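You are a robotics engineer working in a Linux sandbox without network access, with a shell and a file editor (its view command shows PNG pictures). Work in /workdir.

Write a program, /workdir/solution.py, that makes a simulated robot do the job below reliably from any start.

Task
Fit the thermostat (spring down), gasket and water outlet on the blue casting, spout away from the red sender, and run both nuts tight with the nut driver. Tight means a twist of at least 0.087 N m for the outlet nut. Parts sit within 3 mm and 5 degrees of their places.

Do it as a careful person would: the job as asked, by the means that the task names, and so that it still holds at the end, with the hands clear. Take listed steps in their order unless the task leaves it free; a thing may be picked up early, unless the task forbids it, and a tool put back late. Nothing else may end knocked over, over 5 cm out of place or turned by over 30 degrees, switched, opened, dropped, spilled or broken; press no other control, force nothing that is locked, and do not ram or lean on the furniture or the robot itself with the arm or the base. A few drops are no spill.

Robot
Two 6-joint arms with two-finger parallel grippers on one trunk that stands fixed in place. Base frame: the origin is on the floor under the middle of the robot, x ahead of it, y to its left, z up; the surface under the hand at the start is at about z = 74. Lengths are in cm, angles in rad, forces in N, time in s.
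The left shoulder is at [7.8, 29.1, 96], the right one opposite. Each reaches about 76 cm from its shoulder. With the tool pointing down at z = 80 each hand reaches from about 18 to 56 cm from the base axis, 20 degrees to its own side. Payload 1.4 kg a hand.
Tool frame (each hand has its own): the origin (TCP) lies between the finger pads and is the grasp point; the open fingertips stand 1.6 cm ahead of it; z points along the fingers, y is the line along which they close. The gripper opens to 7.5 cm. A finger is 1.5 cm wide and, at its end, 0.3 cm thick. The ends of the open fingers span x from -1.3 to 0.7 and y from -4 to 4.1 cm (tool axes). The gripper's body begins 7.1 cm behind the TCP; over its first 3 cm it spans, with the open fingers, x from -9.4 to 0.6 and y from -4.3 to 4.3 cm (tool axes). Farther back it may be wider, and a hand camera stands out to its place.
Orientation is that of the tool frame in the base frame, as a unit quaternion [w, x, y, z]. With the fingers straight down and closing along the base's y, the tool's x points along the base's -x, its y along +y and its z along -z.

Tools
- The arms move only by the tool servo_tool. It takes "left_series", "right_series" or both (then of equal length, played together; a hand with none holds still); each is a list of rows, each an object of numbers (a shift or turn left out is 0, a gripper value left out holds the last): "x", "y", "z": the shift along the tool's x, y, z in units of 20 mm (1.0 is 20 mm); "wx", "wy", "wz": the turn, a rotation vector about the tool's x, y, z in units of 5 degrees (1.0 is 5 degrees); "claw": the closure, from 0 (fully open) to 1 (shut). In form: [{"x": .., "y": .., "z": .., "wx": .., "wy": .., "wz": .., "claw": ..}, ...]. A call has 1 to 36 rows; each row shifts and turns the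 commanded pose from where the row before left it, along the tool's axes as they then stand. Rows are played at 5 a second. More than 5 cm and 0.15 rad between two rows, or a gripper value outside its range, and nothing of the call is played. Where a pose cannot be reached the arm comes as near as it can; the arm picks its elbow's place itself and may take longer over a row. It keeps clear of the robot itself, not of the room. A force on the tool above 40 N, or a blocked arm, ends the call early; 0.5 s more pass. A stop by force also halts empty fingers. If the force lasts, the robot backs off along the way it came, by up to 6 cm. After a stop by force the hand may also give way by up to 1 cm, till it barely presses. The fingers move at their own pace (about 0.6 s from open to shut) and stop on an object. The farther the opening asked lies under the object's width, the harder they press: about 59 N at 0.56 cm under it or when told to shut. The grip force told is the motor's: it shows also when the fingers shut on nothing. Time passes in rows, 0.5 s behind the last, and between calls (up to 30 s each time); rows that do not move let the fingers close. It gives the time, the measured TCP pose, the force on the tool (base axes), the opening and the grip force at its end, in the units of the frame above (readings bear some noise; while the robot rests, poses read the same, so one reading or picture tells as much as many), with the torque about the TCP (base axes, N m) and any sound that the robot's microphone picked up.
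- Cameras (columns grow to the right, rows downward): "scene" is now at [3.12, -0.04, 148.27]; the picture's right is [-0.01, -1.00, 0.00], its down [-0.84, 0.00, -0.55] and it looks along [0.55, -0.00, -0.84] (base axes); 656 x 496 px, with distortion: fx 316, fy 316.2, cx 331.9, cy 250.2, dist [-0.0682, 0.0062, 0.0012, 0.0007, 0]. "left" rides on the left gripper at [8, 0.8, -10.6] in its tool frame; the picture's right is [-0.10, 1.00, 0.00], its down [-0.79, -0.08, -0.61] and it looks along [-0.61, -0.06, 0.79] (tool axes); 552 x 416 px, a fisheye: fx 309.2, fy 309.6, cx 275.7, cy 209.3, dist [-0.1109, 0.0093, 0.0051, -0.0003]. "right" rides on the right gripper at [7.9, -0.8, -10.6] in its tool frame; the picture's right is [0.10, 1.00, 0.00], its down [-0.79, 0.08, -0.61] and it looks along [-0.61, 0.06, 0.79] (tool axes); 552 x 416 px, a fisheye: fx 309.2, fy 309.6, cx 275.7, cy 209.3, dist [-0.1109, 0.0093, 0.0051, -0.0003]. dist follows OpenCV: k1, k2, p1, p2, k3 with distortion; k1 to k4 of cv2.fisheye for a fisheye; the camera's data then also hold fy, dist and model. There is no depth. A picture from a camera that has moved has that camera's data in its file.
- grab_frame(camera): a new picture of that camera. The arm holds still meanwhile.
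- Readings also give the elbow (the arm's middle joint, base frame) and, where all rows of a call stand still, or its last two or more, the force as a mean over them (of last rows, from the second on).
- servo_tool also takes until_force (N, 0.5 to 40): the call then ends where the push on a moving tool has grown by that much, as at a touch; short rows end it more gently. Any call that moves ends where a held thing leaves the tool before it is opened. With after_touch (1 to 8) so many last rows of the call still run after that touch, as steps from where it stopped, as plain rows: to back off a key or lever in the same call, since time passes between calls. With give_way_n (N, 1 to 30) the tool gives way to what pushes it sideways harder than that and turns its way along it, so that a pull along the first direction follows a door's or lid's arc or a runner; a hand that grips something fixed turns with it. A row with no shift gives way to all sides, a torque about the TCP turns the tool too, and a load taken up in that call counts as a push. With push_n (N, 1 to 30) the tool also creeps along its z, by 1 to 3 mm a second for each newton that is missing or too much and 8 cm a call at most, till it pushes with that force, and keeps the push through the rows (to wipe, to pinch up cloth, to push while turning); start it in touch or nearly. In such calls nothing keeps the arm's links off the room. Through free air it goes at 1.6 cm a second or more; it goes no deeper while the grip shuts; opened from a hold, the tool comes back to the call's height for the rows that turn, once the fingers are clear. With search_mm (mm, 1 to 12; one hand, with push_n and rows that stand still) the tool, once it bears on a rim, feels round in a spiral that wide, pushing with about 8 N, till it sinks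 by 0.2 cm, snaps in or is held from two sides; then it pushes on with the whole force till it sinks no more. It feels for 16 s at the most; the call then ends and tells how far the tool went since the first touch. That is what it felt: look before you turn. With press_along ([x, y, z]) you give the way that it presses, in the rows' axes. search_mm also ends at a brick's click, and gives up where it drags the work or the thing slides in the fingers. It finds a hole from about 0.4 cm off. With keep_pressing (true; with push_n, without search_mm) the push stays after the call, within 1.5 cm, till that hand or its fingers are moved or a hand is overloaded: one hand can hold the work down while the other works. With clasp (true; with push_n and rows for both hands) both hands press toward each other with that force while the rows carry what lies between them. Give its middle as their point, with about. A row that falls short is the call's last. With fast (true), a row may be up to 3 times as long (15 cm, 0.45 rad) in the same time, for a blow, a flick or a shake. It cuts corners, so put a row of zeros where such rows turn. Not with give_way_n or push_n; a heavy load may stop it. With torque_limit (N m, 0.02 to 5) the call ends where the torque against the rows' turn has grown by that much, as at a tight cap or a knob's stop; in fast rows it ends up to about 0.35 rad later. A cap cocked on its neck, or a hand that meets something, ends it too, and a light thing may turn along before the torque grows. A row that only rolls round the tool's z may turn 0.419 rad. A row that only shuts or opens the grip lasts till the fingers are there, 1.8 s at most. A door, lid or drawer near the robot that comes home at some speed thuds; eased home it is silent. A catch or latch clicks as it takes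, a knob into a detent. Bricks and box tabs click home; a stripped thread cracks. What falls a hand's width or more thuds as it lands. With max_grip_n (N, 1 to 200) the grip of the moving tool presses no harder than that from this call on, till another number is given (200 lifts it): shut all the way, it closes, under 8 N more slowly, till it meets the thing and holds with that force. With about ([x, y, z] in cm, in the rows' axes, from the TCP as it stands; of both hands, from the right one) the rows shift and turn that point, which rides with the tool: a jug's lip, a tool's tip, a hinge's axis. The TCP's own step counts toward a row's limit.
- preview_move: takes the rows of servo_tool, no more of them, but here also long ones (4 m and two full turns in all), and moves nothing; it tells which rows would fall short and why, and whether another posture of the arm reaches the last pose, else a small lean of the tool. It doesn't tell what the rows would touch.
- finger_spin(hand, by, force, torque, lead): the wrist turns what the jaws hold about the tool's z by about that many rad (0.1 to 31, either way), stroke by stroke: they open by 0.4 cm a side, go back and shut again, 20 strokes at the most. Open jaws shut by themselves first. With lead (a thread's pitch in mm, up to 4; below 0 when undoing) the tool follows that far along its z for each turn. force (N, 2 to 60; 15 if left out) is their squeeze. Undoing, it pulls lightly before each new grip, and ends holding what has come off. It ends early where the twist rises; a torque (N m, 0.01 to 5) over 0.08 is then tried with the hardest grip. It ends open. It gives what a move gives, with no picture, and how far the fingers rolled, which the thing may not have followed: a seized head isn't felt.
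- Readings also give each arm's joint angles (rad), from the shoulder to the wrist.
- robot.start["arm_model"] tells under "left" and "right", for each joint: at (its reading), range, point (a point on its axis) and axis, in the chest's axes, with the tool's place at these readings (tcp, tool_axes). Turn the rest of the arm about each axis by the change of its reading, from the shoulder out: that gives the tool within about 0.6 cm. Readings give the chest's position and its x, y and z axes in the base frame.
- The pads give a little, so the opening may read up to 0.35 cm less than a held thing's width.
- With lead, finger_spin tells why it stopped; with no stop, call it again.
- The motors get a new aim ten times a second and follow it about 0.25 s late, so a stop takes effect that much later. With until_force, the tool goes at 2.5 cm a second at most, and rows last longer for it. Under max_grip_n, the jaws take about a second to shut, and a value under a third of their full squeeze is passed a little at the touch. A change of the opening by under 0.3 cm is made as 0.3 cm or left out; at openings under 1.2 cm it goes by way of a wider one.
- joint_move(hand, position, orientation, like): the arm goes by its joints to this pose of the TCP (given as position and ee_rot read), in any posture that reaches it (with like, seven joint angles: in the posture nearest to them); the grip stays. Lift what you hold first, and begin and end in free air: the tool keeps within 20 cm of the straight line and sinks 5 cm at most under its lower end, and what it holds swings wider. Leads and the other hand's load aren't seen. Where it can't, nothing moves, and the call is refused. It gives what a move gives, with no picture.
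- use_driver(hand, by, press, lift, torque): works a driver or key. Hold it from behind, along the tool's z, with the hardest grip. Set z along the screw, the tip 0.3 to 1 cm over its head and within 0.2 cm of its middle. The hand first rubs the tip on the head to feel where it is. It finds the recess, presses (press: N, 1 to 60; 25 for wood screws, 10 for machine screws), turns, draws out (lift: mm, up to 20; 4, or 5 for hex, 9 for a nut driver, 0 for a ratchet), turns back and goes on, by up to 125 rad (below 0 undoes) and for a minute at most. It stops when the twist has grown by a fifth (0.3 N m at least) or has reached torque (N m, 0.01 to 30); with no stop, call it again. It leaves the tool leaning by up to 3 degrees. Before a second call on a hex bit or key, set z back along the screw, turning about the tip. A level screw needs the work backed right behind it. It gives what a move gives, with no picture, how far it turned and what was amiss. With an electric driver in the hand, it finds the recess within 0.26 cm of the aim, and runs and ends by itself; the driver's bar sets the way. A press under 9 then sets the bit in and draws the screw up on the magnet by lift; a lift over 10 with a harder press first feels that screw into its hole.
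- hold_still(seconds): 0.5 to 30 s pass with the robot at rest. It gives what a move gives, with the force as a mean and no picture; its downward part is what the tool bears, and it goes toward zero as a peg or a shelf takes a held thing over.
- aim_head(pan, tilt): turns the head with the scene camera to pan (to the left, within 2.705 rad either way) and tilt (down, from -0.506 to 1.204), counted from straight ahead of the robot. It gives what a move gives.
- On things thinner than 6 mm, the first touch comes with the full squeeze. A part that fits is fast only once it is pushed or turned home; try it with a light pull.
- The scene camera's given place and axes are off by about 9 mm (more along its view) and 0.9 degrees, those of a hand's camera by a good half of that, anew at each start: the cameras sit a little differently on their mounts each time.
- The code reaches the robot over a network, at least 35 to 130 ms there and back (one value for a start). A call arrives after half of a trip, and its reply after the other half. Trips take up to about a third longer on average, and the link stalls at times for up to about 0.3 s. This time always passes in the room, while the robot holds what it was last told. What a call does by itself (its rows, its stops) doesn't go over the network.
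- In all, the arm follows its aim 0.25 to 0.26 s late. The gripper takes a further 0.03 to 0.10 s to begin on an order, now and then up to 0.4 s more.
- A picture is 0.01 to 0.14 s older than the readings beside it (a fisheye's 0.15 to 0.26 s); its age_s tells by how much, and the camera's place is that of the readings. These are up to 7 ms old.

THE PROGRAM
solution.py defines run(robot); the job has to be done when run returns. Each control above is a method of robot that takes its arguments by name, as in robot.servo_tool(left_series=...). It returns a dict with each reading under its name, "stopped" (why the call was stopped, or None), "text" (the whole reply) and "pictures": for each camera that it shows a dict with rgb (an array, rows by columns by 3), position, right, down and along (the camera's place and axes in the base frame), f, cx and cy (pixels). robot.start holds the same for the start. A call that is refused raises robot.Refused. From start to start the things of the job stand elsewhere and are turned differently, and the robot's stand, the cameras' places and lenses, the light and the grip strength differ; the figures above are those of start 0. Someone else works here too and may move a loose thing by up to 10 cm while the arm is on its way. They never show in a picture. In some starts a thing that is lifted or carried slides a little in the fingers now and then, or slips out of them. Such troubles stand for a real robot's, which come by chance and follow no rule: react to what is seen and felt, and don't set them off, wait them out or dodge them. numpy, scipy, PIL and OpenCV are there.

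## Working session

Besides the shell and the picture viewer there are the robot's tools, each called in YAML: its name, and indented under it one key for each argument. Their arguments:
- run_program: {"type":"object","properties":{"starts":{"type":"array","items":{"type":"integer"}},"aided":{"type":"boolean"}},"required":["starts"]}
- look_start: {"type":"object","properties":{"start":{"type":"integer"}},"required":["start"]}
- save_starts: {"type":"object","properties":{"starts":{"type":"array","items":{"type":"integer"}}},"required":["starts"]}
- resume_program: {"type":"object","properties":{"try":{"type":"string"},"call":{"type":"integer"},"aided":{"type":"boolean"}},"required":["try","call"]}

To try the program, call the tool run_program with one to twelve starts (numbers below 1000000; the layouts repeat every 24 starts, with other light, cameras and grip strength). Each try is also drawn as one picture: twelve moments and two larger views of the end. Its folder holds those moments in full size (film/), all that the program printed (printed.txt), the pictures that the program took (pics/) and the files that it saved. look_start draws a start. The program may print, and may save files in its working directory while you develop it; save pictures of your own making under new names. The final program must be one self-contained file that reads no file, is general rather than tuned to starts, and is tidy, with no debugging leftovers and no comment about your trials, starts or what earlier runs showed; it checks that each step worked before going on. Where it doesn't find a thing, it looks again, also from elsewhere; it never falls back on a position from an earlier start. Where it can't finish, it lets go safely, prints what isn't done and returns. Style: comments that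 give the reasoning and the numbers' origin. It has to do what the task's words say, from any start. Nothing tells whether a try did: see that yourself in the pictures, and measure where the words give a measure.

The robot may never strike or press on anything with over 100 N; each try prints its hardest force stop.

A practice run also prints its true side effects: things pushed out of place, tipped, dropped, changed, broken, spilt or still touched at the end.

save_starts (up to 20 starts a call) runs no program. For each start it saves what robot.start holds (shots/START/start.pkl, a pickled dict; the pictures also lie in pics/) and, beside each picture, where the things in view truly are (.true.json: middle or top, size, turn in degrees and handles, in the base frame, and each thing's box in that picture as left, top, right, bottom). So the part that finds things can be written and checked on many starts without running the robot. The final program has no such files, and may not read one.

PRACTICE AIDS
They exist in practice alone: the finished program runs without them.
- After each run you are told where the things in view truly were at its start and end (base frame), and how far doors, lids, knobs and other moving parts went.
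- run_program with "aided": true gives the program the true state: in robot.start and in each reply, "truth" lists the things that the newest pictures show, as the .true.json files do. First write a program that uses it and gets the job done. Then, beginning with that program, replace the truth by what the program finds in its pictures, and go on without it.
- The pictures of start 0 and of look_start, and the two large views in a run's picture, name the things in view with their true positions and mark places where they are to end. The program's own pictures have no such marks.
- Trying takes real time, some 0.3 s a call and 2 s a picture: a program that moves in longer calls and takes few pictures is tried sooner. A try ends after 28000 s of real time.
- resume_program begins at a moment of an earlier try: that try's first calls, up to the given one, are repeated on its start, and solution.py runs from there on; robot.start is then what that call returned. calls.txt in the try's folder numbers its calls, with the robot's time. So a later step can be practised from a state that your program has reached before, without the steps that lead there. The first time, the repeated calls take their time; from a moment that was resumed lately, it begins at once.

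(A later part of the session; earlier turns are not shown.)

```bash
cd /workdir && cat src/00*.py 2>/dev/null; cat src/10_geometry.py src/50_hand.py
```

```text
import cv2
import numpy as np
from scipy.spatial import ConvexHull
from scipy.spatial.transform import Rotation

DEG = np.pi / 180
X, Y, Z = np.eye(3)


class Failed(Exception):
    """A step could not be done."""


# ---------------------------------------------------------------- poses (4 x 4 matrices, cm)

def unit(v):
    v = np.asarray(v, float)
    return v / (np.linalg.norm(v, axis=-1, keepdims=True) + 1e-12)


def frame(p=(0, 0, 0), rot=None):
    t = np.eye(4)
    t[:3, 3] = p
    if rot is not None:
        t[:3, :3] = rot
    return t


def shift(x, y, z):
    return frame((x, y, z))


def turn(axis, angle=1.0):
    return frame(rot=cv2.Rodrigues(np.asarray(axis, float) * angle)[0])


def rotvec(t):
    return Rotation.from_matrix(t[:3, :3]).as_rotvec()


def inv(t):
    return frame(-t[:3, :3].T @ t[:3, 3], t[:3, :3].T)


def apply(t, points):
    return np.asarray(points, float) @ t[:3, :3].T + t[:3, 3]


def screw(v):
    """The pose that shifts by v[:3] and turns by the rotation vector v[3:]."""
    return frame(v[:3], cv2.Rodrigues(np.asarray(v[3:], float))[0])


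def unscrew(t):
    return np.r_[t[:3, 3], rotvec(t)]


def about(point, t):
    """The motion t, taken about a point instead of the origin."""
    return frame(point) @ t @ frame(-np.asarray(point, float))


def blend(a, b, s):
    return frame(a[:3, 3] + s * (b[:3, 3] - a[:3, 3]), (a @ turn(rotvec(inv(a) @ b), s))[:3, :3])


def gap(a, b):
    """Distance and angle between two poses."""
    return np.linalg.norm(a[:3, 3] - b[:3, 3]), np.linalg.norm(rotvec(inv(a) @ b))


def wrap(angle, period=2 * np.pi):
    return (angle + period / 2) % period - period / 2


def yaw_of(t):
    return np.arctan2(t[1, 0] - t[0, 1], t[0, 0] + t[1, 1])


def tilt_of(t):
    return np.arccos(np.clip(t[2, 2], -1, 1))


DOWN = np.diag([-1.0, 1.0, -1.0, 1.0])


def tool_pose(point, heading, lean):
    """Fingers down at a point, then leaning so that they point along the heading; the jaws stay level."""
    return frame(point) @ turn(Z, heading) @ turn(Y, -lean) @ DOWN


class Linkage:
    """Closed-form kinematics of one arm. Its angles are: base yaw, shoulder, elbow, wrist pitch, wrist swing, roll."""

    def __init__(self, model, chest):
        used = [0, 1, 3, 4, 5, 6]
        at, limits = np.array(model['at'])[used], np.array(model['range'])[used]
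        points, axes = np.array(model['point'])[used], unit(np.array(model['axis'])[used])
        # Turn the model into the posture with the upper arm upright and the tool down; read the links off there.
        home = np.array([0, 0, 1, 1, 1, 0]) * np.pi / 2
        t = frame(chest)
        for i in range(6):
            step = about(points[i], turn(axes[i], home[i] - at[i]))
            points[i], axes[i] = apply(t, points[i]), t[:3, :3] @ axes[i]
            t = t @ step
        tcp = apply(t, model['tcp'])
        wrist = np.r_[points[5, :2], points[4, 2]]
        self.root = np.r_[points[0, :2], points[1, 2]]
        self.offset = points[1, 0] - points[0, 0]
        self.upper = points[2, 2] - points[1, 2]
        fore = points[3] - points[2]
        self.fore, self.bend = np.hypot(fore[0], fore[2]), np.arctan2(fore[0], fore[2])
        self.drop = points[3, 2] - wrist[2]
        self.wrist = (wrist - tcp) * [-1, 0, -1]
        signs = np.sign((axes * [Z, Y, Y, Y, X, Z]).sum(1))
        self.limits = np.sort((limits - home[:, None]) * signs[:, None], axis=1)
        self.limits[2, 0] = max(self.limits[2, 0], 0.3 - self.bend)      # never a straight elbow

    def joints(self, q):
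        """Shoulder, elbow, forearm's end and wrist."""
        pitch = np.array([q[1], q[1] + q[2] + self.bend, q[1] + q[2] + q[3] + np.pi])
        links = np.array([self.upper, self.fore, self.drop])
        r = self.offset + np.r_[0, np.cumsum(links * np.sin(pitch))]
        return self.root + np.c_[r * np.cos(q[0]), r * np.sin(q[0]), np.r_[0, np.cumsum(links * np.cos(pitch))]]

    def forward(self, q):
        rot = (turn(Z, q[0]) @ turn(Y, q[1] + q[2] + q[3]) @ turn(X, q[4]) @ turn(Z, q[5]) @ DOWN)[:3, :3]
        return frame(self.joints(q)[3] - rot @ self.wrist, rot)

    def inverse(self, t):
        """Angles for one pose or a stack of them; nan where the arm is too short."""
        t = np.asarray(t)
        w = t[..., :3, :3] @ self.wrist + t[..., :3, 3] - self.root
        yaw = np.arctan2(w[..., 1], w[..., 0])
        c, s = np.cos(yaw)[..., None], np.sin(yaw)[..., None]
        m = t[..., :3, :3] * [-1, 1, -1]
        ahead, side, up = c * m[..., 0, :] + s * m[..., 1, :], c * m[..., 1, :] - s * m[..., 0, :], m[..., 2, :]
        pitch = np.arctan2(ahead[..., 2], up[..., 2])
        swing = -np.arcsin(np.clip(side[..., 2], -1, 1))
        roll = np.arctan2(side[..., 0], side[..., 1])
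        r = np.hypot(w[..., 0], w[..., 1]) - self.offset + self.drop * np.sin(pitch)
        h = w[..., 2] + self.drop * np.cos(pitch)
        with np.errstate(invalid='ignore'):
            knee = np.arccos((r * r + h * h - self.upper ** 2 - self.fore ** 2) / (2 * self.upper * self.fore))
        shoulder = np.arctan2(r, h) - np.arctan2(self.fore * np.sin(knee), self.upper + self.fore * np.cos(knee))
        elbow = knee - self.bend
        return np.stack([yaw, shoulder, elbow, pitch - shoulder - elbow, swing, roll], -1)

    def room(self, q):
        """How far (rad) the nearest joint is from its end; negative out of reach."""
        return np.nan_to_num(np.minimum(q - self.limits[:, 0], self.limits[:, 1] - q).min(-1), nan=-1.0)


# ---------------------------------------------------------------- a hand

WIDEST = 7.5
STIFFNESS = np.array([300, 290, 280, 16, 28, 15])      # N m per rad, from each joint's lag under a known load


def hand_balls(opening):
    """Balls (x, y, z, radius; tool frame) that cover the hand; the radii include a margin, the least at the tips."""
    zs = np.array([1.6, 1.1, 0.6, 0.1, -0.4, -1.4, -2.4, -3.4, -4.4, -5.4, -6.4])
    thick, back = np.interp(-zs, -FINGER_Z, FINGER_THICK), np.interp(-zs, -FINGER_Z, FINGER_BACK)
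    balls = [[0.72 + s * (b - 0.72), side * (opening / 2 + out * t * (1 - 0.6 * s)), z, 0.06 * (1.6 - z)]
             for z, t, b in zip(zs, thick, back) for side in (-1, 1) for s in (0, 0.5, 1) for out in (0, 1)]
    balls += [[x, y, -8.3, 2.2] for x in (-8, -4.4, -0.8) for y in (-3.5, 0, 3.5)]      # palm
    balls += [[-4.4, 0, z, 5.0] for z in (-13, -17, -21)]                               # wrist
    balls += [[x, 0, -12, 1.8] for x in (2, 4, 6)] + [[9, 0, -11.8, 3.3]]               # camera on its stalk
    return np.array(balls)


def pinch(point, heading, lean, depth):
    """The tool's pose with its fingertips `depth` below a point that lies midway across the pads."""
    x, z = np.r_[0.72, 0.72, FINGER_BACK[:6]], np.r_[-6, 1.6, FINGER_Z[:6]]
    ahead, up = z * np.sin(lean) - x * np.cos(lean), -x * np.sin(lean) - z * np.cos(lean)
    low = up.argmin()
    level = up[low] + depth
    middle = (np.interp(level, up[low::-1], ahead[low::-1]) + np.interp(level, up[low:], ahead[low:])) / 2
    return frame(point) @ turn(Z, heading) @ shift(-middle, 0, -level) @ turn(Y, -lean) @ DOWN


def raised(t, height):
    return shift(0, 0, height) @ t


def eased(n):
    """Shares of a way for n rows that start and stop softly."""
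    return (1 - np.cos(np.arange(1, n + 1) * np.pi / n)) / 2


class Hand:
    """One arm. Poses are those of the true tool in the board's frame, unless they are called read or sent."""

    def __init__(self, robot, side):
        self.robot, self.side = robot, side
        self.arm = Linkage(robot.start['arm_model'][side], robot.start['chest position'])
        self.estimate = self.q = self.held = self.grip = self.grasp = None
        self.take(robot.start)
        self.sent = self.read
        self.lens = View(robot.start['pictures'][side])
        self.mount = inv(self.read) @ self.lens.told
        self.estimate = Estimate(self.arm, self.mount)
        outward = np.sign(self.arm.root[1])
        self.rest = self.arm.inverse(tool_pose([25, 42 * outward, 98], 0.5 * outward, 0))
        self.finger_looks = 0
        self.casts = []

    @property
    def pose(self):
        return self.estimate.tool(self.q)

    @property
    def load(self):
        """The pose of the thing held."""
        return self.pose @ self.grip

    def note(self, read):
        q = self.arm.inverse(read)
        if np.isfinite(q).all():
            if self.estimate:
                self.estimate.moved(q - self.q)
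            self.read, self.q = read, q

    def take(self, reply):
        w, x, y, z = reply[self.side + '_ee_rot']
        self.note(frame(reply[self.side + '_position'], Rotation.from_quat([x, y, z, w]).as_matrix()))
        self.opening = reply[self.side + '_opening']
        self.force, self.torque = np.array(reply[self.side + '_ft_force']), np.array(reply[self.side + '_torque'])
        self.reply = reply

    # -- moving

    def play(self, sent, openings=None, **options):
        """Send poses as rows. If the robot stops them early, that is a failure."""
        rows = []
        for pose, opening in zip(sent, np.broadcast_to(np.array(openings), len(sent))):
            start = self.sent
            n = int(max(np.divide(gap(start, pose), [4.5, 0.14]))) + 1       # a row may take 5 cm and 0.15 rad
            for k in range(n):
                step = unscrew(inv(self.sent) @ blend(start, pose, (k + 1) / n))
                rows.append(dict(zip(('x', 'y', 'z', 'wx', 'wy', 'wz'), np.r_[step[:3] / 2, step[3:] / (5 * DEG)].tolist())))
                if opening is not None:
                    rows[-1]['claw'] = float(np.clip(1 - opening / WIDEST, 0, 1))
                self.sent = self.sent @ screw(step)
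        for i in range(0, len(rows), 36):
            self.take(self.robot.servo_tool(**{self.side + '_series': rows[i:i + 36]}, **options))
            stopped = self.reply['stopped']
            if stopped:
                self.anchor()
                raise Failed(f'the {self.side} arm was stopped: {stopped}')

    def anchor(self):
        """Rows count from the robot's own aim. That is unknown after a stop, and creeps by 0.2 mm with each stroke of
        work in contact; a joint move on the spot sets it anew."""
        x, y, z, w = Rotation.from_matrix(self.read[:3, :3]).as_quat().tolist()
        try:
            reply = self.robot.joint_move(hand=self.side, position=self.read[:3, 3].tolist(), orientation=[w, x, y, z],
                                          like=list(self.reply[self.side + '_joint angles']))
        except self.robot.Refused:
            if self.reply['stopped']:
                self.sent = self.read
            return
        self.sent = self.read
        self.take(reply)

    def commands(self, poses, force=0 * Z):
        """What to send for these poses. The thing held is borne, and exerts a force (N) through its origin."""
        angles = self.estimate.angles(np.array(poses))
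        if self.arm.room(angles).min() < 0:
            raise Failed(f'a pose is out of the {self.side} arm\'s reach')
        if self.held:
            force = force + self.held.weight * Z
            # The joints are springs, the wrist's much softer than the others: just aiming below a surface would
            # shove sideways as hard as down. So each joint is led by its own share of the load.
            for q in angles:
                tips = np.array([(self.estimate.tool(q + d) @ self.grip)[:3, 3] for d in np.eye(7, 6) * 1e-5])
                q += (tips[:6] - tips[6]) * 1e3 @ force / STIFFNESS
        return [self.arm.forward(q) for q in angles]

    def swing(self, waypoints, opening=None):
        """Go through joint angles at up to 20 cm and 0.7 rad a second."""
        sent, here = [], self.arm.inverse(self.sent)
        for there in waypoints:
            for n in range(2, 200):
                leg = [self.arm.forward(here + s * (there - here)) for s in np.r_[0, eased(n)]]
                if (np.array([gap(a, b) for a, b in zip(leg, leg[1:])]) < [4.0, 0.14]).all():
                    break
            sent, here = sent + leg[1:], there
        self.play(sent + sent[-1:], opening)

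    def line(self, target, speed=6.0, opening=None):
        """Go straight to a pose at up to `speed` cm a second."""
        start, end = self.sent, self.commands([target])[0]
        distance, angle = gap(start, end)
        n = int(np.ceil(max(1, 8 * distance / speed, 12 * angle)))
        self.play([blend(start, end, s) for s in eased(n)] + [end], opening)

    def rise(self, height):
        """Go straight up, as far as the arm reaches."""
        for pose in (raised(self.pose, h) for h in np.arange(height, 0, -0.5)):
            if self.arm.room(self.estimate.angles(pose)) > 0.02:
                return self.line(pose, 4)

    def guide(self, *legs):
        """Lead the thing held through legs of (its pose, the force it is to exert there, rows to get there)."""
        sent = [self.sent]
        for pose, force, rows in legs:
            start, end = sent[-1], self.commands([pose @ inv(self.grip)], force)[0]
            sent += [blend(start, end, (k + 1) / rows) for k in range(rows)]
        self.play(sent[1:] + sent[-1:])

    def settle(self, target, within=0.04, tries=4):
        """Friction leaves the arm 1 to 2 mm short of its aim: aim beyond by what is missing."""
        want = self.arm.forward(self.estimate.angles(target))
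        for _ in range(tries):
            distance, angle = gap(self.read, want)
            if distance < within and angle < 10 * within * DEG + DEG or distance > 1.0:
                break
            self.play([self.sent @ screw(0.8 * unscrew(inv(self.read) @ want))] * 2)

    def jaws(self, opening, squeeze=200):
        self.play([self.sent] * 5, opening, max_grip_n=squeeze)

    # -- seeing

    def camera(self, x=None):
        return self.estimate.tool(self.q, x) @ self.estimate.mount(x)

    def see_fingers(self, view):
        """The fingers' outline tells how the camera sits on the hand, which is off by up to a centimetre."""
        fingers = make_fingers(self.opening)
        view.pose = self.estimate.mount()

        def measure(prior):
            start = None
            if not self.finger_looks:
                light = cv2.GaussianBlur(np.log(view.rgb.mean(2) + 10), (0, 0), 1)
                slope = np.hypot(cv2.Sobel(light, -1, 1, 0), cv2.Sobel(light, -1, 0, 1)).clip(0, 0.8)
                shifts = np.stack(np.meshgrid(*[np.arange(-1.44, 1.45, 0.08)] * 3), -1).reshape(-1, 1, 3)
                score = sample(cv2.GaussianBlur(slope, (0, 0), 1), view.pixels(fingers.edges[::5, :3] + shifts)).mean(1)
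                start = np.r_[shifts[score.argmax(), 0], 0, 0, 0]
            fit = fit_edges(fingers, np.eye(4), [view], prior, start=start, widest=2 if self.finger_looks else 4)
            return fit if fit.share > 0.6 else None

        if self.estimate.learn(lambda x: inv(self.estimate.mount(x)), measure, [0.03] * 3 + [0.003] * 3):
            self.finger_looks += 1

    def look(self, scenery, others):
        """Take a picture and correct the estimate by where the scenery shows in it."""
        view = View(self.robot.grab_frame(camera=self.side)['pictures'][self.side])
        self.note(view.told @ inv(self.mount))
        if not self.held and self.opening > 4 and self.finger_looks < 8:
            self.see_fingers(view)
        view.screen = (make_fingers(self.opening) + PALM).placed(inv(self.estimate.mount()))
        view.pose = self.camera()
        cast = None if self.held else view.cast(BARE_WOOD[~(CASTING + others).hides(BARE_WOOD, view.eye)])
        self.casts += [] if cast is None else [cast]
        view.balance = np.median(self.casts or [np.ones(3)], axis=0).astype(np.float32)

        def measure(prior):
            # What is near the fingers counts most: errors of the lens then shift both alike.
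            tip = self.pose[:3, 3]
            fit = locate(scenery, np.eye(4), [view], prior, others,
                         lambda e: 1 / (0.6 + (np.linalg.norm(e[:, :3] - tip, axis=1) / 20) ** 2))
            view.strange = fit.share < 0.5 and fit.count > 150
            return fit if fit.share > 0.5 and fit.count > 80 or fit.share > 0.7 and fit.count > 35 else None

        view.fit = self.estimate.learn(lambda x: inv(self.camera(x)), measure, [0.01] * 3 + [0.0005] * 3)
        view.pose = self.camera()
        return view
```

```bash
cd /workdir && cat src/55_things.py src/60_bench.py
```

```text
# ---------------------------------------------------------------- loose things

def degrees(*args):
    return np.arange(*args) * DEG


def spun(t, step):
    return np.array([t @ turn(Z, a) for a in degrees(0, 360, step)])


def spread_out(poses, balls):
    return np.einsum('nij,bj->nbi', poses[:, :3, :3], balls[:, :3]) + poses[:, None, :3, 3]


def pinches(point, depth, headings, leans):
    return [pinch(point, heading, lean, depth) for heading in headings for lean in leans]


def over_board(point):
    """How far inside the board's edge a point is."""
    return min(15 - abs(point[0] - 5), 34 - abs(point[1]))


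def spread(pose, across, up, tilt, spin):
    """A covariance in a thing's own frame, from spreads along and about the board's axes."""
    rot = np.kron(np.eye(2), pose[:3, :3])
    return rot.T @ np.diag(np.square([across, across, up, tilt, tilt, spin])) @ rot


class Thing:
    """A loose thing: how it looks, how it can lie and how it can be held.

    middle, size: the middle and about the least width of its patch of paint
    rests: the ways it can lie, as (tilt, the direction in its own frame that it has fallen to, headings to try)
    twins: turns in its own frame that leave it the same
    width, room: the jaws' opening on it, and how much more to come in; squeeze: their force
    weight: in N, from how far the arm sags with it"""

    def __init__(self, name, shape, paint, middle, size, rests, twins, width, room, squeeze, weight=0.0):
        self.name, self.shape, self.paint, self.middle, self.size = name, shape, paint, np.array(middle, float), size
        self.twins, self.width, self.open, self.squeeze = np.array(twins), width, width + room, squeeze
        self.weight, self.loosened = weight, width + 0.5      # the least opening that lets it go
        self.in_hand = shape
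        self.corners = np.vstack([solid[3] for solid in shape.solids])
        self.rests = [self.laid(turn(Z, a * DEG) @ turn(Y, tilt * DEG) @ turn(Z, -towards * DEG))
                      for tilt, towards, headings in rests for a in headings]
        ways = (np.array(self.rests)[:, None] @ self.twins).reshape(-1, 4, 4)
        self.ways = ways[np.unique(ways[:, 2, :3].round(2) + 0.0, axis=0, return_index=True)[1]]      # whatever the heading
        few = self.corners[np.unique(np.round(self.corners / 0.7), axis=0, return_index=True)[1]]
        self.balls = np.c_[few, np.zeros(len(few))]
        self.grasps, self.penalty = np.zeros((0, 4, 4)), np.zeros(0)
        self.pose = self.goal = self.slack = self.home = None
        self.last = shift(-8, 0, 0)             # where it was last known to be
        self.fitted = self.turned = self.tight = False

    def belongs(self, goal, *slack):
        """Its place in the end, and how far from that it may seem to be: across, up, in tilt and in spin (degrees)."""
        self.goal, self.slack = goal, np.array(slack)
        return self

    def in_place(self):
        if self.pose is None:
            return False
        off = inv(self.goal) @ self.like(self.pose, self.goal)
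        return ([np.hypot(*off[:2, 3]), off[2, 3], tilt_of(off) / DEG, abs(yaw_of(off)) / DEG] < self.slack).all()

    def laid(self, pose):
        return raised(pose, -apply(pose, self.corners)[:, 2].min())

    def allow(self, grasps, penalty=0.0):
        """Add grasps (tool poses in its own frame), save those in which the open hand would be inside it."""
        grasps, balls = np.array(grasps), hand_balls(self.open)
        grasps = grasps[(self.shape.clearance(spread_out(grasps, balls)) - balls[:, 3]).min(1) > 0]
        self.grasps = np.concatenate([self.grasps, grasps])
        self.penalty = np.r_[self.penalty, np.full(len(grasps), penalty)]
        return self

    def like(self, pose, other):
        """Of the poses that look the same as this one, the nearest to another."""
        twins = pose @ self.twins
        return twins[np.einsum('nij,ij->n', twins[:, :3, :3], other[:3, :3]).argmax()]

    def guesses(self, view, masked, scenery):
        """Resting poses, with scores, on the patches of its paint that are not masked."""
        found = []
        middles = np.array([apply(rest, self.middle) for rest in self.rests])
        for uv in view.patches(self.paint, self.size, masked):
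            for level, height in ((a, b) for a in LEVELS for b in set(middles[:, 2].round(2))):
                place = view.on_level(uv, level + height)[0]
                room = scenery.clearance(np.vstack([ring(0.5 * self.size, level - 0.1, 8), (level + 0.3) * Z]) + place * [1, 1, 0])
                borne, free = level == TABLE or room[:-1].min() < 0, room[-1] > 0 or over_board(place) < 0.5 * self.size
                if borne and free:
                    found += [sweep(self.shape, frame(place - middle) @ rest, view, self.paint, 0.7 * self.size)
                              for rest, middle in zip(self.rests, middles) if middle[2].round(2) == height]
        return found


# The heights of all that a thing can lie on: table, board, cleats, the casting's two ledges, blocks, face and flange.
LEVELS = (TABLE, BOARD_TOP, -4.9, -4.35, -3.0, -2.6, 0, GASKET_THICK + FLANGE_THICK)
MAKESHIFT = 3.0      # the penalty of a grasp that only serves to lay a thing down better
FALLEN = 2.0         # and of one that only serves to stand the driver in its holder


def make_nut_thing(side):
    nut = Thing('nut', NUT, BRASS, [0, 0, 0], 0.5, [(0, 0, (0, 20, 40)), (90, 90, range(0, 180, 30))],
                [*spun(np.eye(4), 60), *spun(turn(X, np.pi), 60)], 1.0, 1.1, 30)
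    # Next to the board's edge there is only room for fingers that are set back or come at an angle to the flats;
    # the closing pads then turn the nut square.
    for askew in (0, -20, 20):
        for back in (0, 0.3, 0.55):
            grasps = [g for a in degrees(askew, 360 + askew, 60)
                      for g in pinches(apply(turn(Z, a), [-back, 0, 0]), 0.3, [a], degrees(0, 41, 8))]
            nut.allow(grasps, MAKESHIFT if back > 0.4 else 2 * back + 0.03 * abs(askew))
    # A nut on its side is taken across its corners, if need be only by its nearer end.
    lying = turn(Y, np.pi / 2) @ turn(Z, -np.pi / 2)
    for back, steepest in ((0, 40), (0.3, 40), (0.55, 32), (0.7, 16), (0.85, 16)):
        nut.allow([twin @ inv(lying) @ g for twin in nut.twins
                   for g in pinches([-back, 0, 0], 0.4, [0], degrees(-16, steepest + 1, 8))], MAKESHIFT + 3 * back)
    return nut.belongs(shift(0, side * STUD_Y, NUT_STARTED), 0.2, 0.3, 12, 180)


def make_things():
    same, every = np.eye(4), range(0, 360, 20)
    thermostat = Thing('thermostat', THERMOSTAT, BRASS, [0, 0, 0], 2.0, [(0, 0, [0]), (56, 0, every), (146, 0, every)],
                       spun(same, 15), 3.1, 1.6, 40, 0.7)
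    thermostat.allow(pinches([0, 0, 0.72], 0.45, degrees(0, 360, 15), degrees(-45, 61, 7.5)))
    thermostat.belongs(shift(0, 0, SEAT), 0.2, 0.13, 2.5, 180)
    # The gasket is taken by its wall, between the rails that it lies on; with this squeeze it bears a push of 8 N.
    gasket = Thing('gasket', GASKET, GREEN, [0, 0, 0], 3.0, [(0, 0, range(0, 180, 15))], spun(same, 180), 1.35, 1.0, 35)
    for a in np.r_[degrees(-20, 21, 10), degrees(160, 201, 10)]:
        gasket.allow(pinches(apply(turn(Z, a), [3.02, 0, 0.08]), 0.45, [a - 90 * DEG, a + 90 * DEG], degrees(0, 51, 7.5)))
    # One that has fallen is taken wherever its wall is free, if need be with the fingertips on the board.
    for depth, penalty in ((0.45, 1.0), (0.22, 1.5)):
        for a in np.r_[degrees(-45, 46, 15), degrees(135, 226, 15)]:
            gasket.allow(pinches(apply(turn(Z, a), [3.05, 0, 0.08]), depth, [a - 90 * DEG, a + 90 * DEG], degrees(-10, 41, 10)), penalty)
    gasket.belongs(same, 0.25, 0.22, 3.5, 4).home = shift(6.5, 22, -4.7)
    outlet = Thing('outlet', OUTLET, GREY, [0.8, 0, 2.0], 3.6, [(0, 0, range(0, 360, 15))], [same], 5.2, 1.6, 200, 1.6)
    outlet.allow(pinches([0, 0, 2.0], 0.95, degrees(0, 360, 10), degrees(0, 61, 7.5)))
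    outlet.belongs(shift(0, 0, GASKET_THICK), 0.25, 0.25, 3, 4)
    driver = Thing('nut driver', DRIVER, BRASS, [0, 0, 7.0], 2.4, [(0, 0, [0]), (90, 90, every)], spun(same, 60), 2.85, 2.3, 200, 1.2)
    driver.allow(pinches([0, 0, 7.4], 2.0, degrees(0, 360, 60), degrees(10, 66, 5)))
    # A fallen driver is taken across its handle. Only with the hand leaning well towards the socket can it be stood up.
    lying = turn(Y, np.pi / 2) @ turn(Z, -np.pi / 2)
    for headings, leans, penalty in (([0], degrees(-30, -19, 5), FALLEN), ([0, np.pi], degrees(0, 41, 10), MAKESHIFT)):
        driver.allow([twin @ inv(lying) @ g for twin in driver.twins for g in pinches([7, 0, 0], 1.1, headings, leans)], penalty)
    # From close by, the handle's glossy rim mirrors the room rather than showing its paint.
    driver.loosened, driver.in_hand = driver.open, make_driver(ANY)
    driver.home = driver.belongs(frame([*HOLDER[:2], BOARD_TOP]), 0.4, 0.6, 8, 180).goal
    return [thermostat, gasket, outlet, driver, make_nut_thing(1), make_nut_thing(-1)]


# ---------------------------------------------------------------- the bench: where things are, and getting about

# Places that the hand cameras are pointed at to see the whole bench; the later ones only when something is missing.
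SURVEY = [(-9, 4), (-9, 21), (6, 6), (-9, -4), (-9, -21), (7, -16)]
OUTSKIRTS = [(10, -4), (8, 22), (8, -27), (-19, 12), (-19, -12), (-12, 34), (-12, -34)]
# Long moves stay above the tallest loose thing, since any of them may have been moved.
LOOSE_ZONE = Shape().solid(box((-30, 21), (-45, 45), (TABLE, 3.2)))


class Bench:
    """Both hands, where everything is, and moving among it."""

    def __init__(self, robot):
        self.robot = robot
        self.hands = [Hand(robot, 'left'), Hand(robot, 'right')]
        self.things = make_things()
        self.thermostat, self.gasket, self.outlet, self.driver, *self.nuts = self.things
        self.room = Shape()
        self.blind = 0        # pictures in a row that did not show the board in its place

    def other(self, hand):
        return self.hands[hand is self.hands[0]]

    def holder(self, thing):
        return next((hand for hand in self.hands if hand.held is thing), None)

    def loose(self, but=()):
        for hand in self.hands:
            if hand.held:
                hand.held.pose = hand.load
        return sum((t.shape.placed(t.pose) for t in self.things if t.pose is not None and not t.fitted and t not in but), Shape())

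    def scenery(self):
        """What stays put: the cameras find their own place by it."""
        fitted = [t.shape.placed(t.pose) for t in self.things if t.fitted]
        return sum(fitted, BOARD + (CASTING if fitted else BARE_CASTING))

    def all_but(self, *things):
        rest = [t.shape.placed(t.pose) for t in self.things if t.fitted and t not in things]
        return sum(rest, self.loose(things) + BOARD + CASTING)

    # -- finding things

    def find_board(self):
        """Find the board by the blue casting in the head's picture, and start the arms' estimates from it."""
        for hand in self.hands:
            if hand.estimate.foot is None:
                hand.swing([hand.rest])
            else:
                self.park(hand)
        for pan, tilt in ((0, 1.0), (0.4, 0.9), (-0.4, 0.9), (0, 1.15)):
            self.robot.aim_head(pan=pan, tilt=tilt)
            view = View(self.robot.grab_frame(camera='scene')['pictures']['scene'])
            _, _, stats, middles = cv2.connectedComponentsWithStats((view.paint(BLUE, 2.0) > 0.5).astype(np.uint8))
            found = []
            for pixels, uv in zip(stats[1:, 4], middles[1:]):
                p = view.on_level(uv, FACE - 2.5)[0]
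                # From the head the casting covers about 150 square cm.
                if 40 < pixels * (np.linalg.norm(p - view.eye) / view.focal[0]) ** 2 < 400 and np.hypot(*p[:2]) < 80:
                    for yaw in (0, -0.3, 0.3):
                        guess = shift(p[0] + 1.5, p[1], FACE) @ turn(Z, yaw)
                        guess = guess @ screw(search_paint(self.scenery(), guess, [view], [2, 2, 0.3, 0.01, 0.01, 0.12])[0])
                        found.append(fit_edges(self.scenery(), guess, [view], [1, 1, 1, 0.02, 0.02, 0.03], widest=3))
            best = max(found, key=lambda fit: fit.merit, default=None)
            if best and best.merit > 0.5:
                break
        else:
            raise Failed('the blue casting was not found')
        # The head's view is least sure along its own direction, so slide along that to the known height.
        place = view.on_level(view.pixels(best.pose[:3, 3]), FACE)[0]
        board = frame((place + [*best.pose[:2, 3], FACE]) / 2) @ turn(Z, yaw_of(best.pose))
        for hand in self.hands:
            hand.estimate.place(board)
        self.blind = 0
        # The table, the instruction leaflet behind the board, and the robot's own beam.
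        self.room = Shape().solid(box((-60, 60), (-90, 90), (TABLE - 9, TABLE))).solid(box((20.7, 40), (-23, 23), (TABLE, 25)))
        self.room += Shape().solid(box((0, 17), (-45, 45), (74, 93))).placed(inv(board))

    def look(self, hand):
        view = hand.look(self.scenery(), self.loose())
        self.blind = 0 if view.fit else self.blind + view.strange
        if self.blind > 1:
            raise Failed('the board is not where it was')
        return view

    def look_at(self, hand, point, distance=17.0):
        """Go to where a point shows just short of the fingertips, and take a picture."""
        towards = point - apply(hand.estimate.base(), hand.arm.root)
        aside, lean = (a.ravel() for a in np.meshgrid(degrees(-45, 46, 15), degrees(0, 61, 7.5)))
        poses = np.array([tool_pose(point, np.arctan2(towards[1], towards[0]) + a, b) @ shift(3, 0, -distance)
                          for a, b in zip(aside, lean)])
        cost = self.costs(hand, poses, WIDEST, self.room + LOOSE_ZONE, 0) + aside ** 2 + 2 * lean ** 2
        if np.isinf(cost.min()):
            return None
        self.go(hand, poses[cost.argmin()], WIDEST)
        return self.look(hand)

    def look_from_afar(self, point):
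        """The same, with the nearer hand that can."""
        hands = sorted(self.hands, key=lambda hand: np.linalg.norm(apply(hand.estimate.base(), hand.arm.root) - point))
        return self.look_at(hands[0], point) or self.look_at(hands[1], point)

    def survey(self):
        views = [self.look_at(self.hands[y < 0], np.array([x, y, BOARD_TOP])) for x, y in SURVEY]
        for thing in (self.driver, self.gasket, self.thermostat, self.outlet, *self.nuts):
            self.spot(thing, [view for view in views if view and view.fit])

    def spot(self, thing, views):
        """Find a thing in new pictures, wherever it lies; says whether they show it."""
        others, taken, before = self.all_but(thing), self.loose([thing]), thing.pose
        # The casting's face and bolts are as grey as the outlet; otherwise only things of the same paint mislead.
        masked = others if thing.paint == GREY else taken + others.of_paint(thing.paint)
        guesses = sorted((g for view in views for g in thing.guesses(view, masked, others)), key=lambda g: -g[0])
        guesses = [pose for score, pose in guesses if score > 0.1 and taken.clearance(apply(pose, thing.middle)) > 0]
        known = [g for g in (before, thing.home) if g is not None]
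        if thing is self.driver and before is None:
            known += [thing.home @ turn(Z, a * DEG) for a in (-20, 20)]
        if before is None and gap(thing.last, thing.goal)[0] < 6:
            known.append(frame(thing.goal[:3, 3]) @ turn(Z, yaw_of(thing.last) * (thing.slack[3] > 90)))
        fits = [fit_edges(thing.shape, g, views, spread(g, 0.1 + 0.15 * thing.size, 0.04, 0.01, 0.2), others, widest=4)
                for g in guesses[:10 if thing in self.nuts else 5] + known]

        def worth(fit):
            # Most things stand on the board or table, and most stay where they were.
            low = apply(fit.pose, thing.corners)[:, 2].min() < BOARD_TOP + 0.2
            stayed = before is not None and gap(fit.pose, before)[0] < 1.5
            return fit.merit + 0.03 * (abs(fit.pose[2, 2]) > 0.9) + 0.03 * low + 0.1 * stayed

        best = max(fits, default=None, key=worth)
        if best and not (thing is self.driver and tilt_of(best.pose) < 0.2) and (thing not in self.nuts or best.merit < 0.55):
            # It may lean on something, so free its height and tilt where that fits clearly better.
            tries = [(best.pose, 1, 3)] + [(g, 2.5, 16) for g in [best.pose] + known if best.merit < 0.6]
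            free = max((locate(thing.shape, g, views, spread(g, 0.1 * thing.size * k, 0.15 * k, 0.08 * k, 0.1 * k), others, draws=n)
                        for g, k, n in tries), key=worth)
            best = free if free.merit > max(best.merit + 0.06, 0.65) else best
        if best is None or best.merit < 0.55:
            thing.pose = None
            return False
        stayed = before is not None and gap(thing.like(best.pose, before), before)[1] < 0.6
        thing.pose = thing.last = thing.like(best.pose, before) if stayed else best.pose
        return True

    def find(self, thing):
        """Look for a lost thing from one place after another, beginning where it was."""
        near = thing.last[:3, 3]
        places = sorted(SURVEY + OUTSKIRTS, key=lambda p: np.linalg.norm(p - near[:2]))
        for point in [[*near[:2], min(near[2], 0)]] + [[*p, BOARD_TOP] for p in places]:
            view = self.look_from_afar(np.array(point))
            if view and view.fit and self.spot(thing, [view]):
                return
        raise Failed(f'the {thing.name} was not found')

    # -- getting about

    def clearances(self, poses, balls, obstacles):
        return (obstacles.clearance(spread_out(np.asarray(poses), balls)) - balls[:, 3]).min(1)

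    def travel(self, hand, target, opening=None):
        """Swing the arm to a pose, over whatever is in the way."""
        balls = hand_balls(max(hand.opening, opening or 0))
        if hand.held:
            balls = np.vstack([balls, np.c_[apply(hand.grip, hand.held.balls[:, :3]), hand.held.balls[:, 3]]])
        obstacles = self.all_but(hand.held) + self.room

        def above(pose, height):
            """Higher up the arm reaches less far, so draw back as well where needed."""
            back = unit((apply(hand.estimate.base(), hand.arm.root) - pose[:3, 3]) * [1, 1, 0])
            angles = hand.estimate.angles(np.array([frame(s * back + height * Z) @ pose for s in np.arange(0, height + 1)]))
            good = np.flatnonzero(hand.arm.room(angles) > 0.01)
            return [angles[good[0]]] if height > 0.5 and len(good) else []

        goal = hand.estimate.angles(target)
        if hand.arm.room(goal) < 0:
            raise Failed(f'a pose is out of the {hand.side} arm\'s reach')
        ends = np.array([hand.pose, target])
        needed = min(1.5, self.clearances(ends, balls, obstacles).min() - 0.1)
        least = np.zeros(2)
        if gap(*ends)[0] > 9:
            least = np.maximum(0, LOOSE_ZONE.solids[0][3][:, 2].max() + 1 - (spread_out(ends, balls)[..., 2] - balls[:, 3]).min(1))
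        heights = sorted(((a, b) for a in (0, 4, 9, 15) for b in (0, 4, 9, 15)), key=sum)
        for a, b in [*(least + heights), *heights]:
            way = above(hand.pose, a) + above(target, b) + [goal]
            path = np.vstack([np.linspace(a, b, int(2 + 50 * abs(a - b).max())) for a, b in zip([hand.q] + way, way)])
            if self.clearances([hand.estimate.tool(q) for q in path], balls, obstacles).min() >= needed:
                return hand.swing(way, opening)
        raise Failed(f'no free way for the {hand.side} arm')

    def park(self, hand):
        if abs(hand.q - hand.rest).max() > 0.1:
            self.travel(hand, hand.estimate.tool(hand.rest))

    def go(self, hand, target, opening=None):
        self.park(self.other(hand))
        self.travel(hand, target, opening)

    def costs(self, hand, poses, opening, obstacles, hover=3.0):
        """How awkward each tool pose is, with the way down to it; infinite where it can't be had."""
        shape, poses = poses.shape[:-2], poses.reshape(-1, 4, 4)
        cost = np.zeros(len(poses))
        for height in (0, hover):
            q = hand.estimate.angles(raised(poses, height))
            # A nearly straight elbow makes the hand's place uncertain.
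            cost += np.where(hand.arm.room(q) > 0.06, 2 * np.maximum(0, 1.0 - q[:, 2] - hand.arm.bend) ** 2
                             + 0.03 * q[:, 5] ** 2 + 0.05 * q[:, 4] ** 2, np.inf)
        # Fingers that point upward or along the table are never of use.
        good = np.flatnonzero(np.isfinite(cost) & (poses[:, 2, 2] < -0.15))
        free = np.full(len(poses), -1.0)
        if len(good):
            poses, back = np.unique(poses[good].round(3), axis=0, return_inverse=True)
            balls = hand_balls(opening)
            free[good] = np.minimum(*[self.clearances(raised(poses, h), balls, obstacles) for h in (0.35, hover)])[back.ravel()]
        return (cost + np.where(free > 0.1, 2 * np.maximum(0, 0.45 - free), np.inf)).reshape(shape)
```

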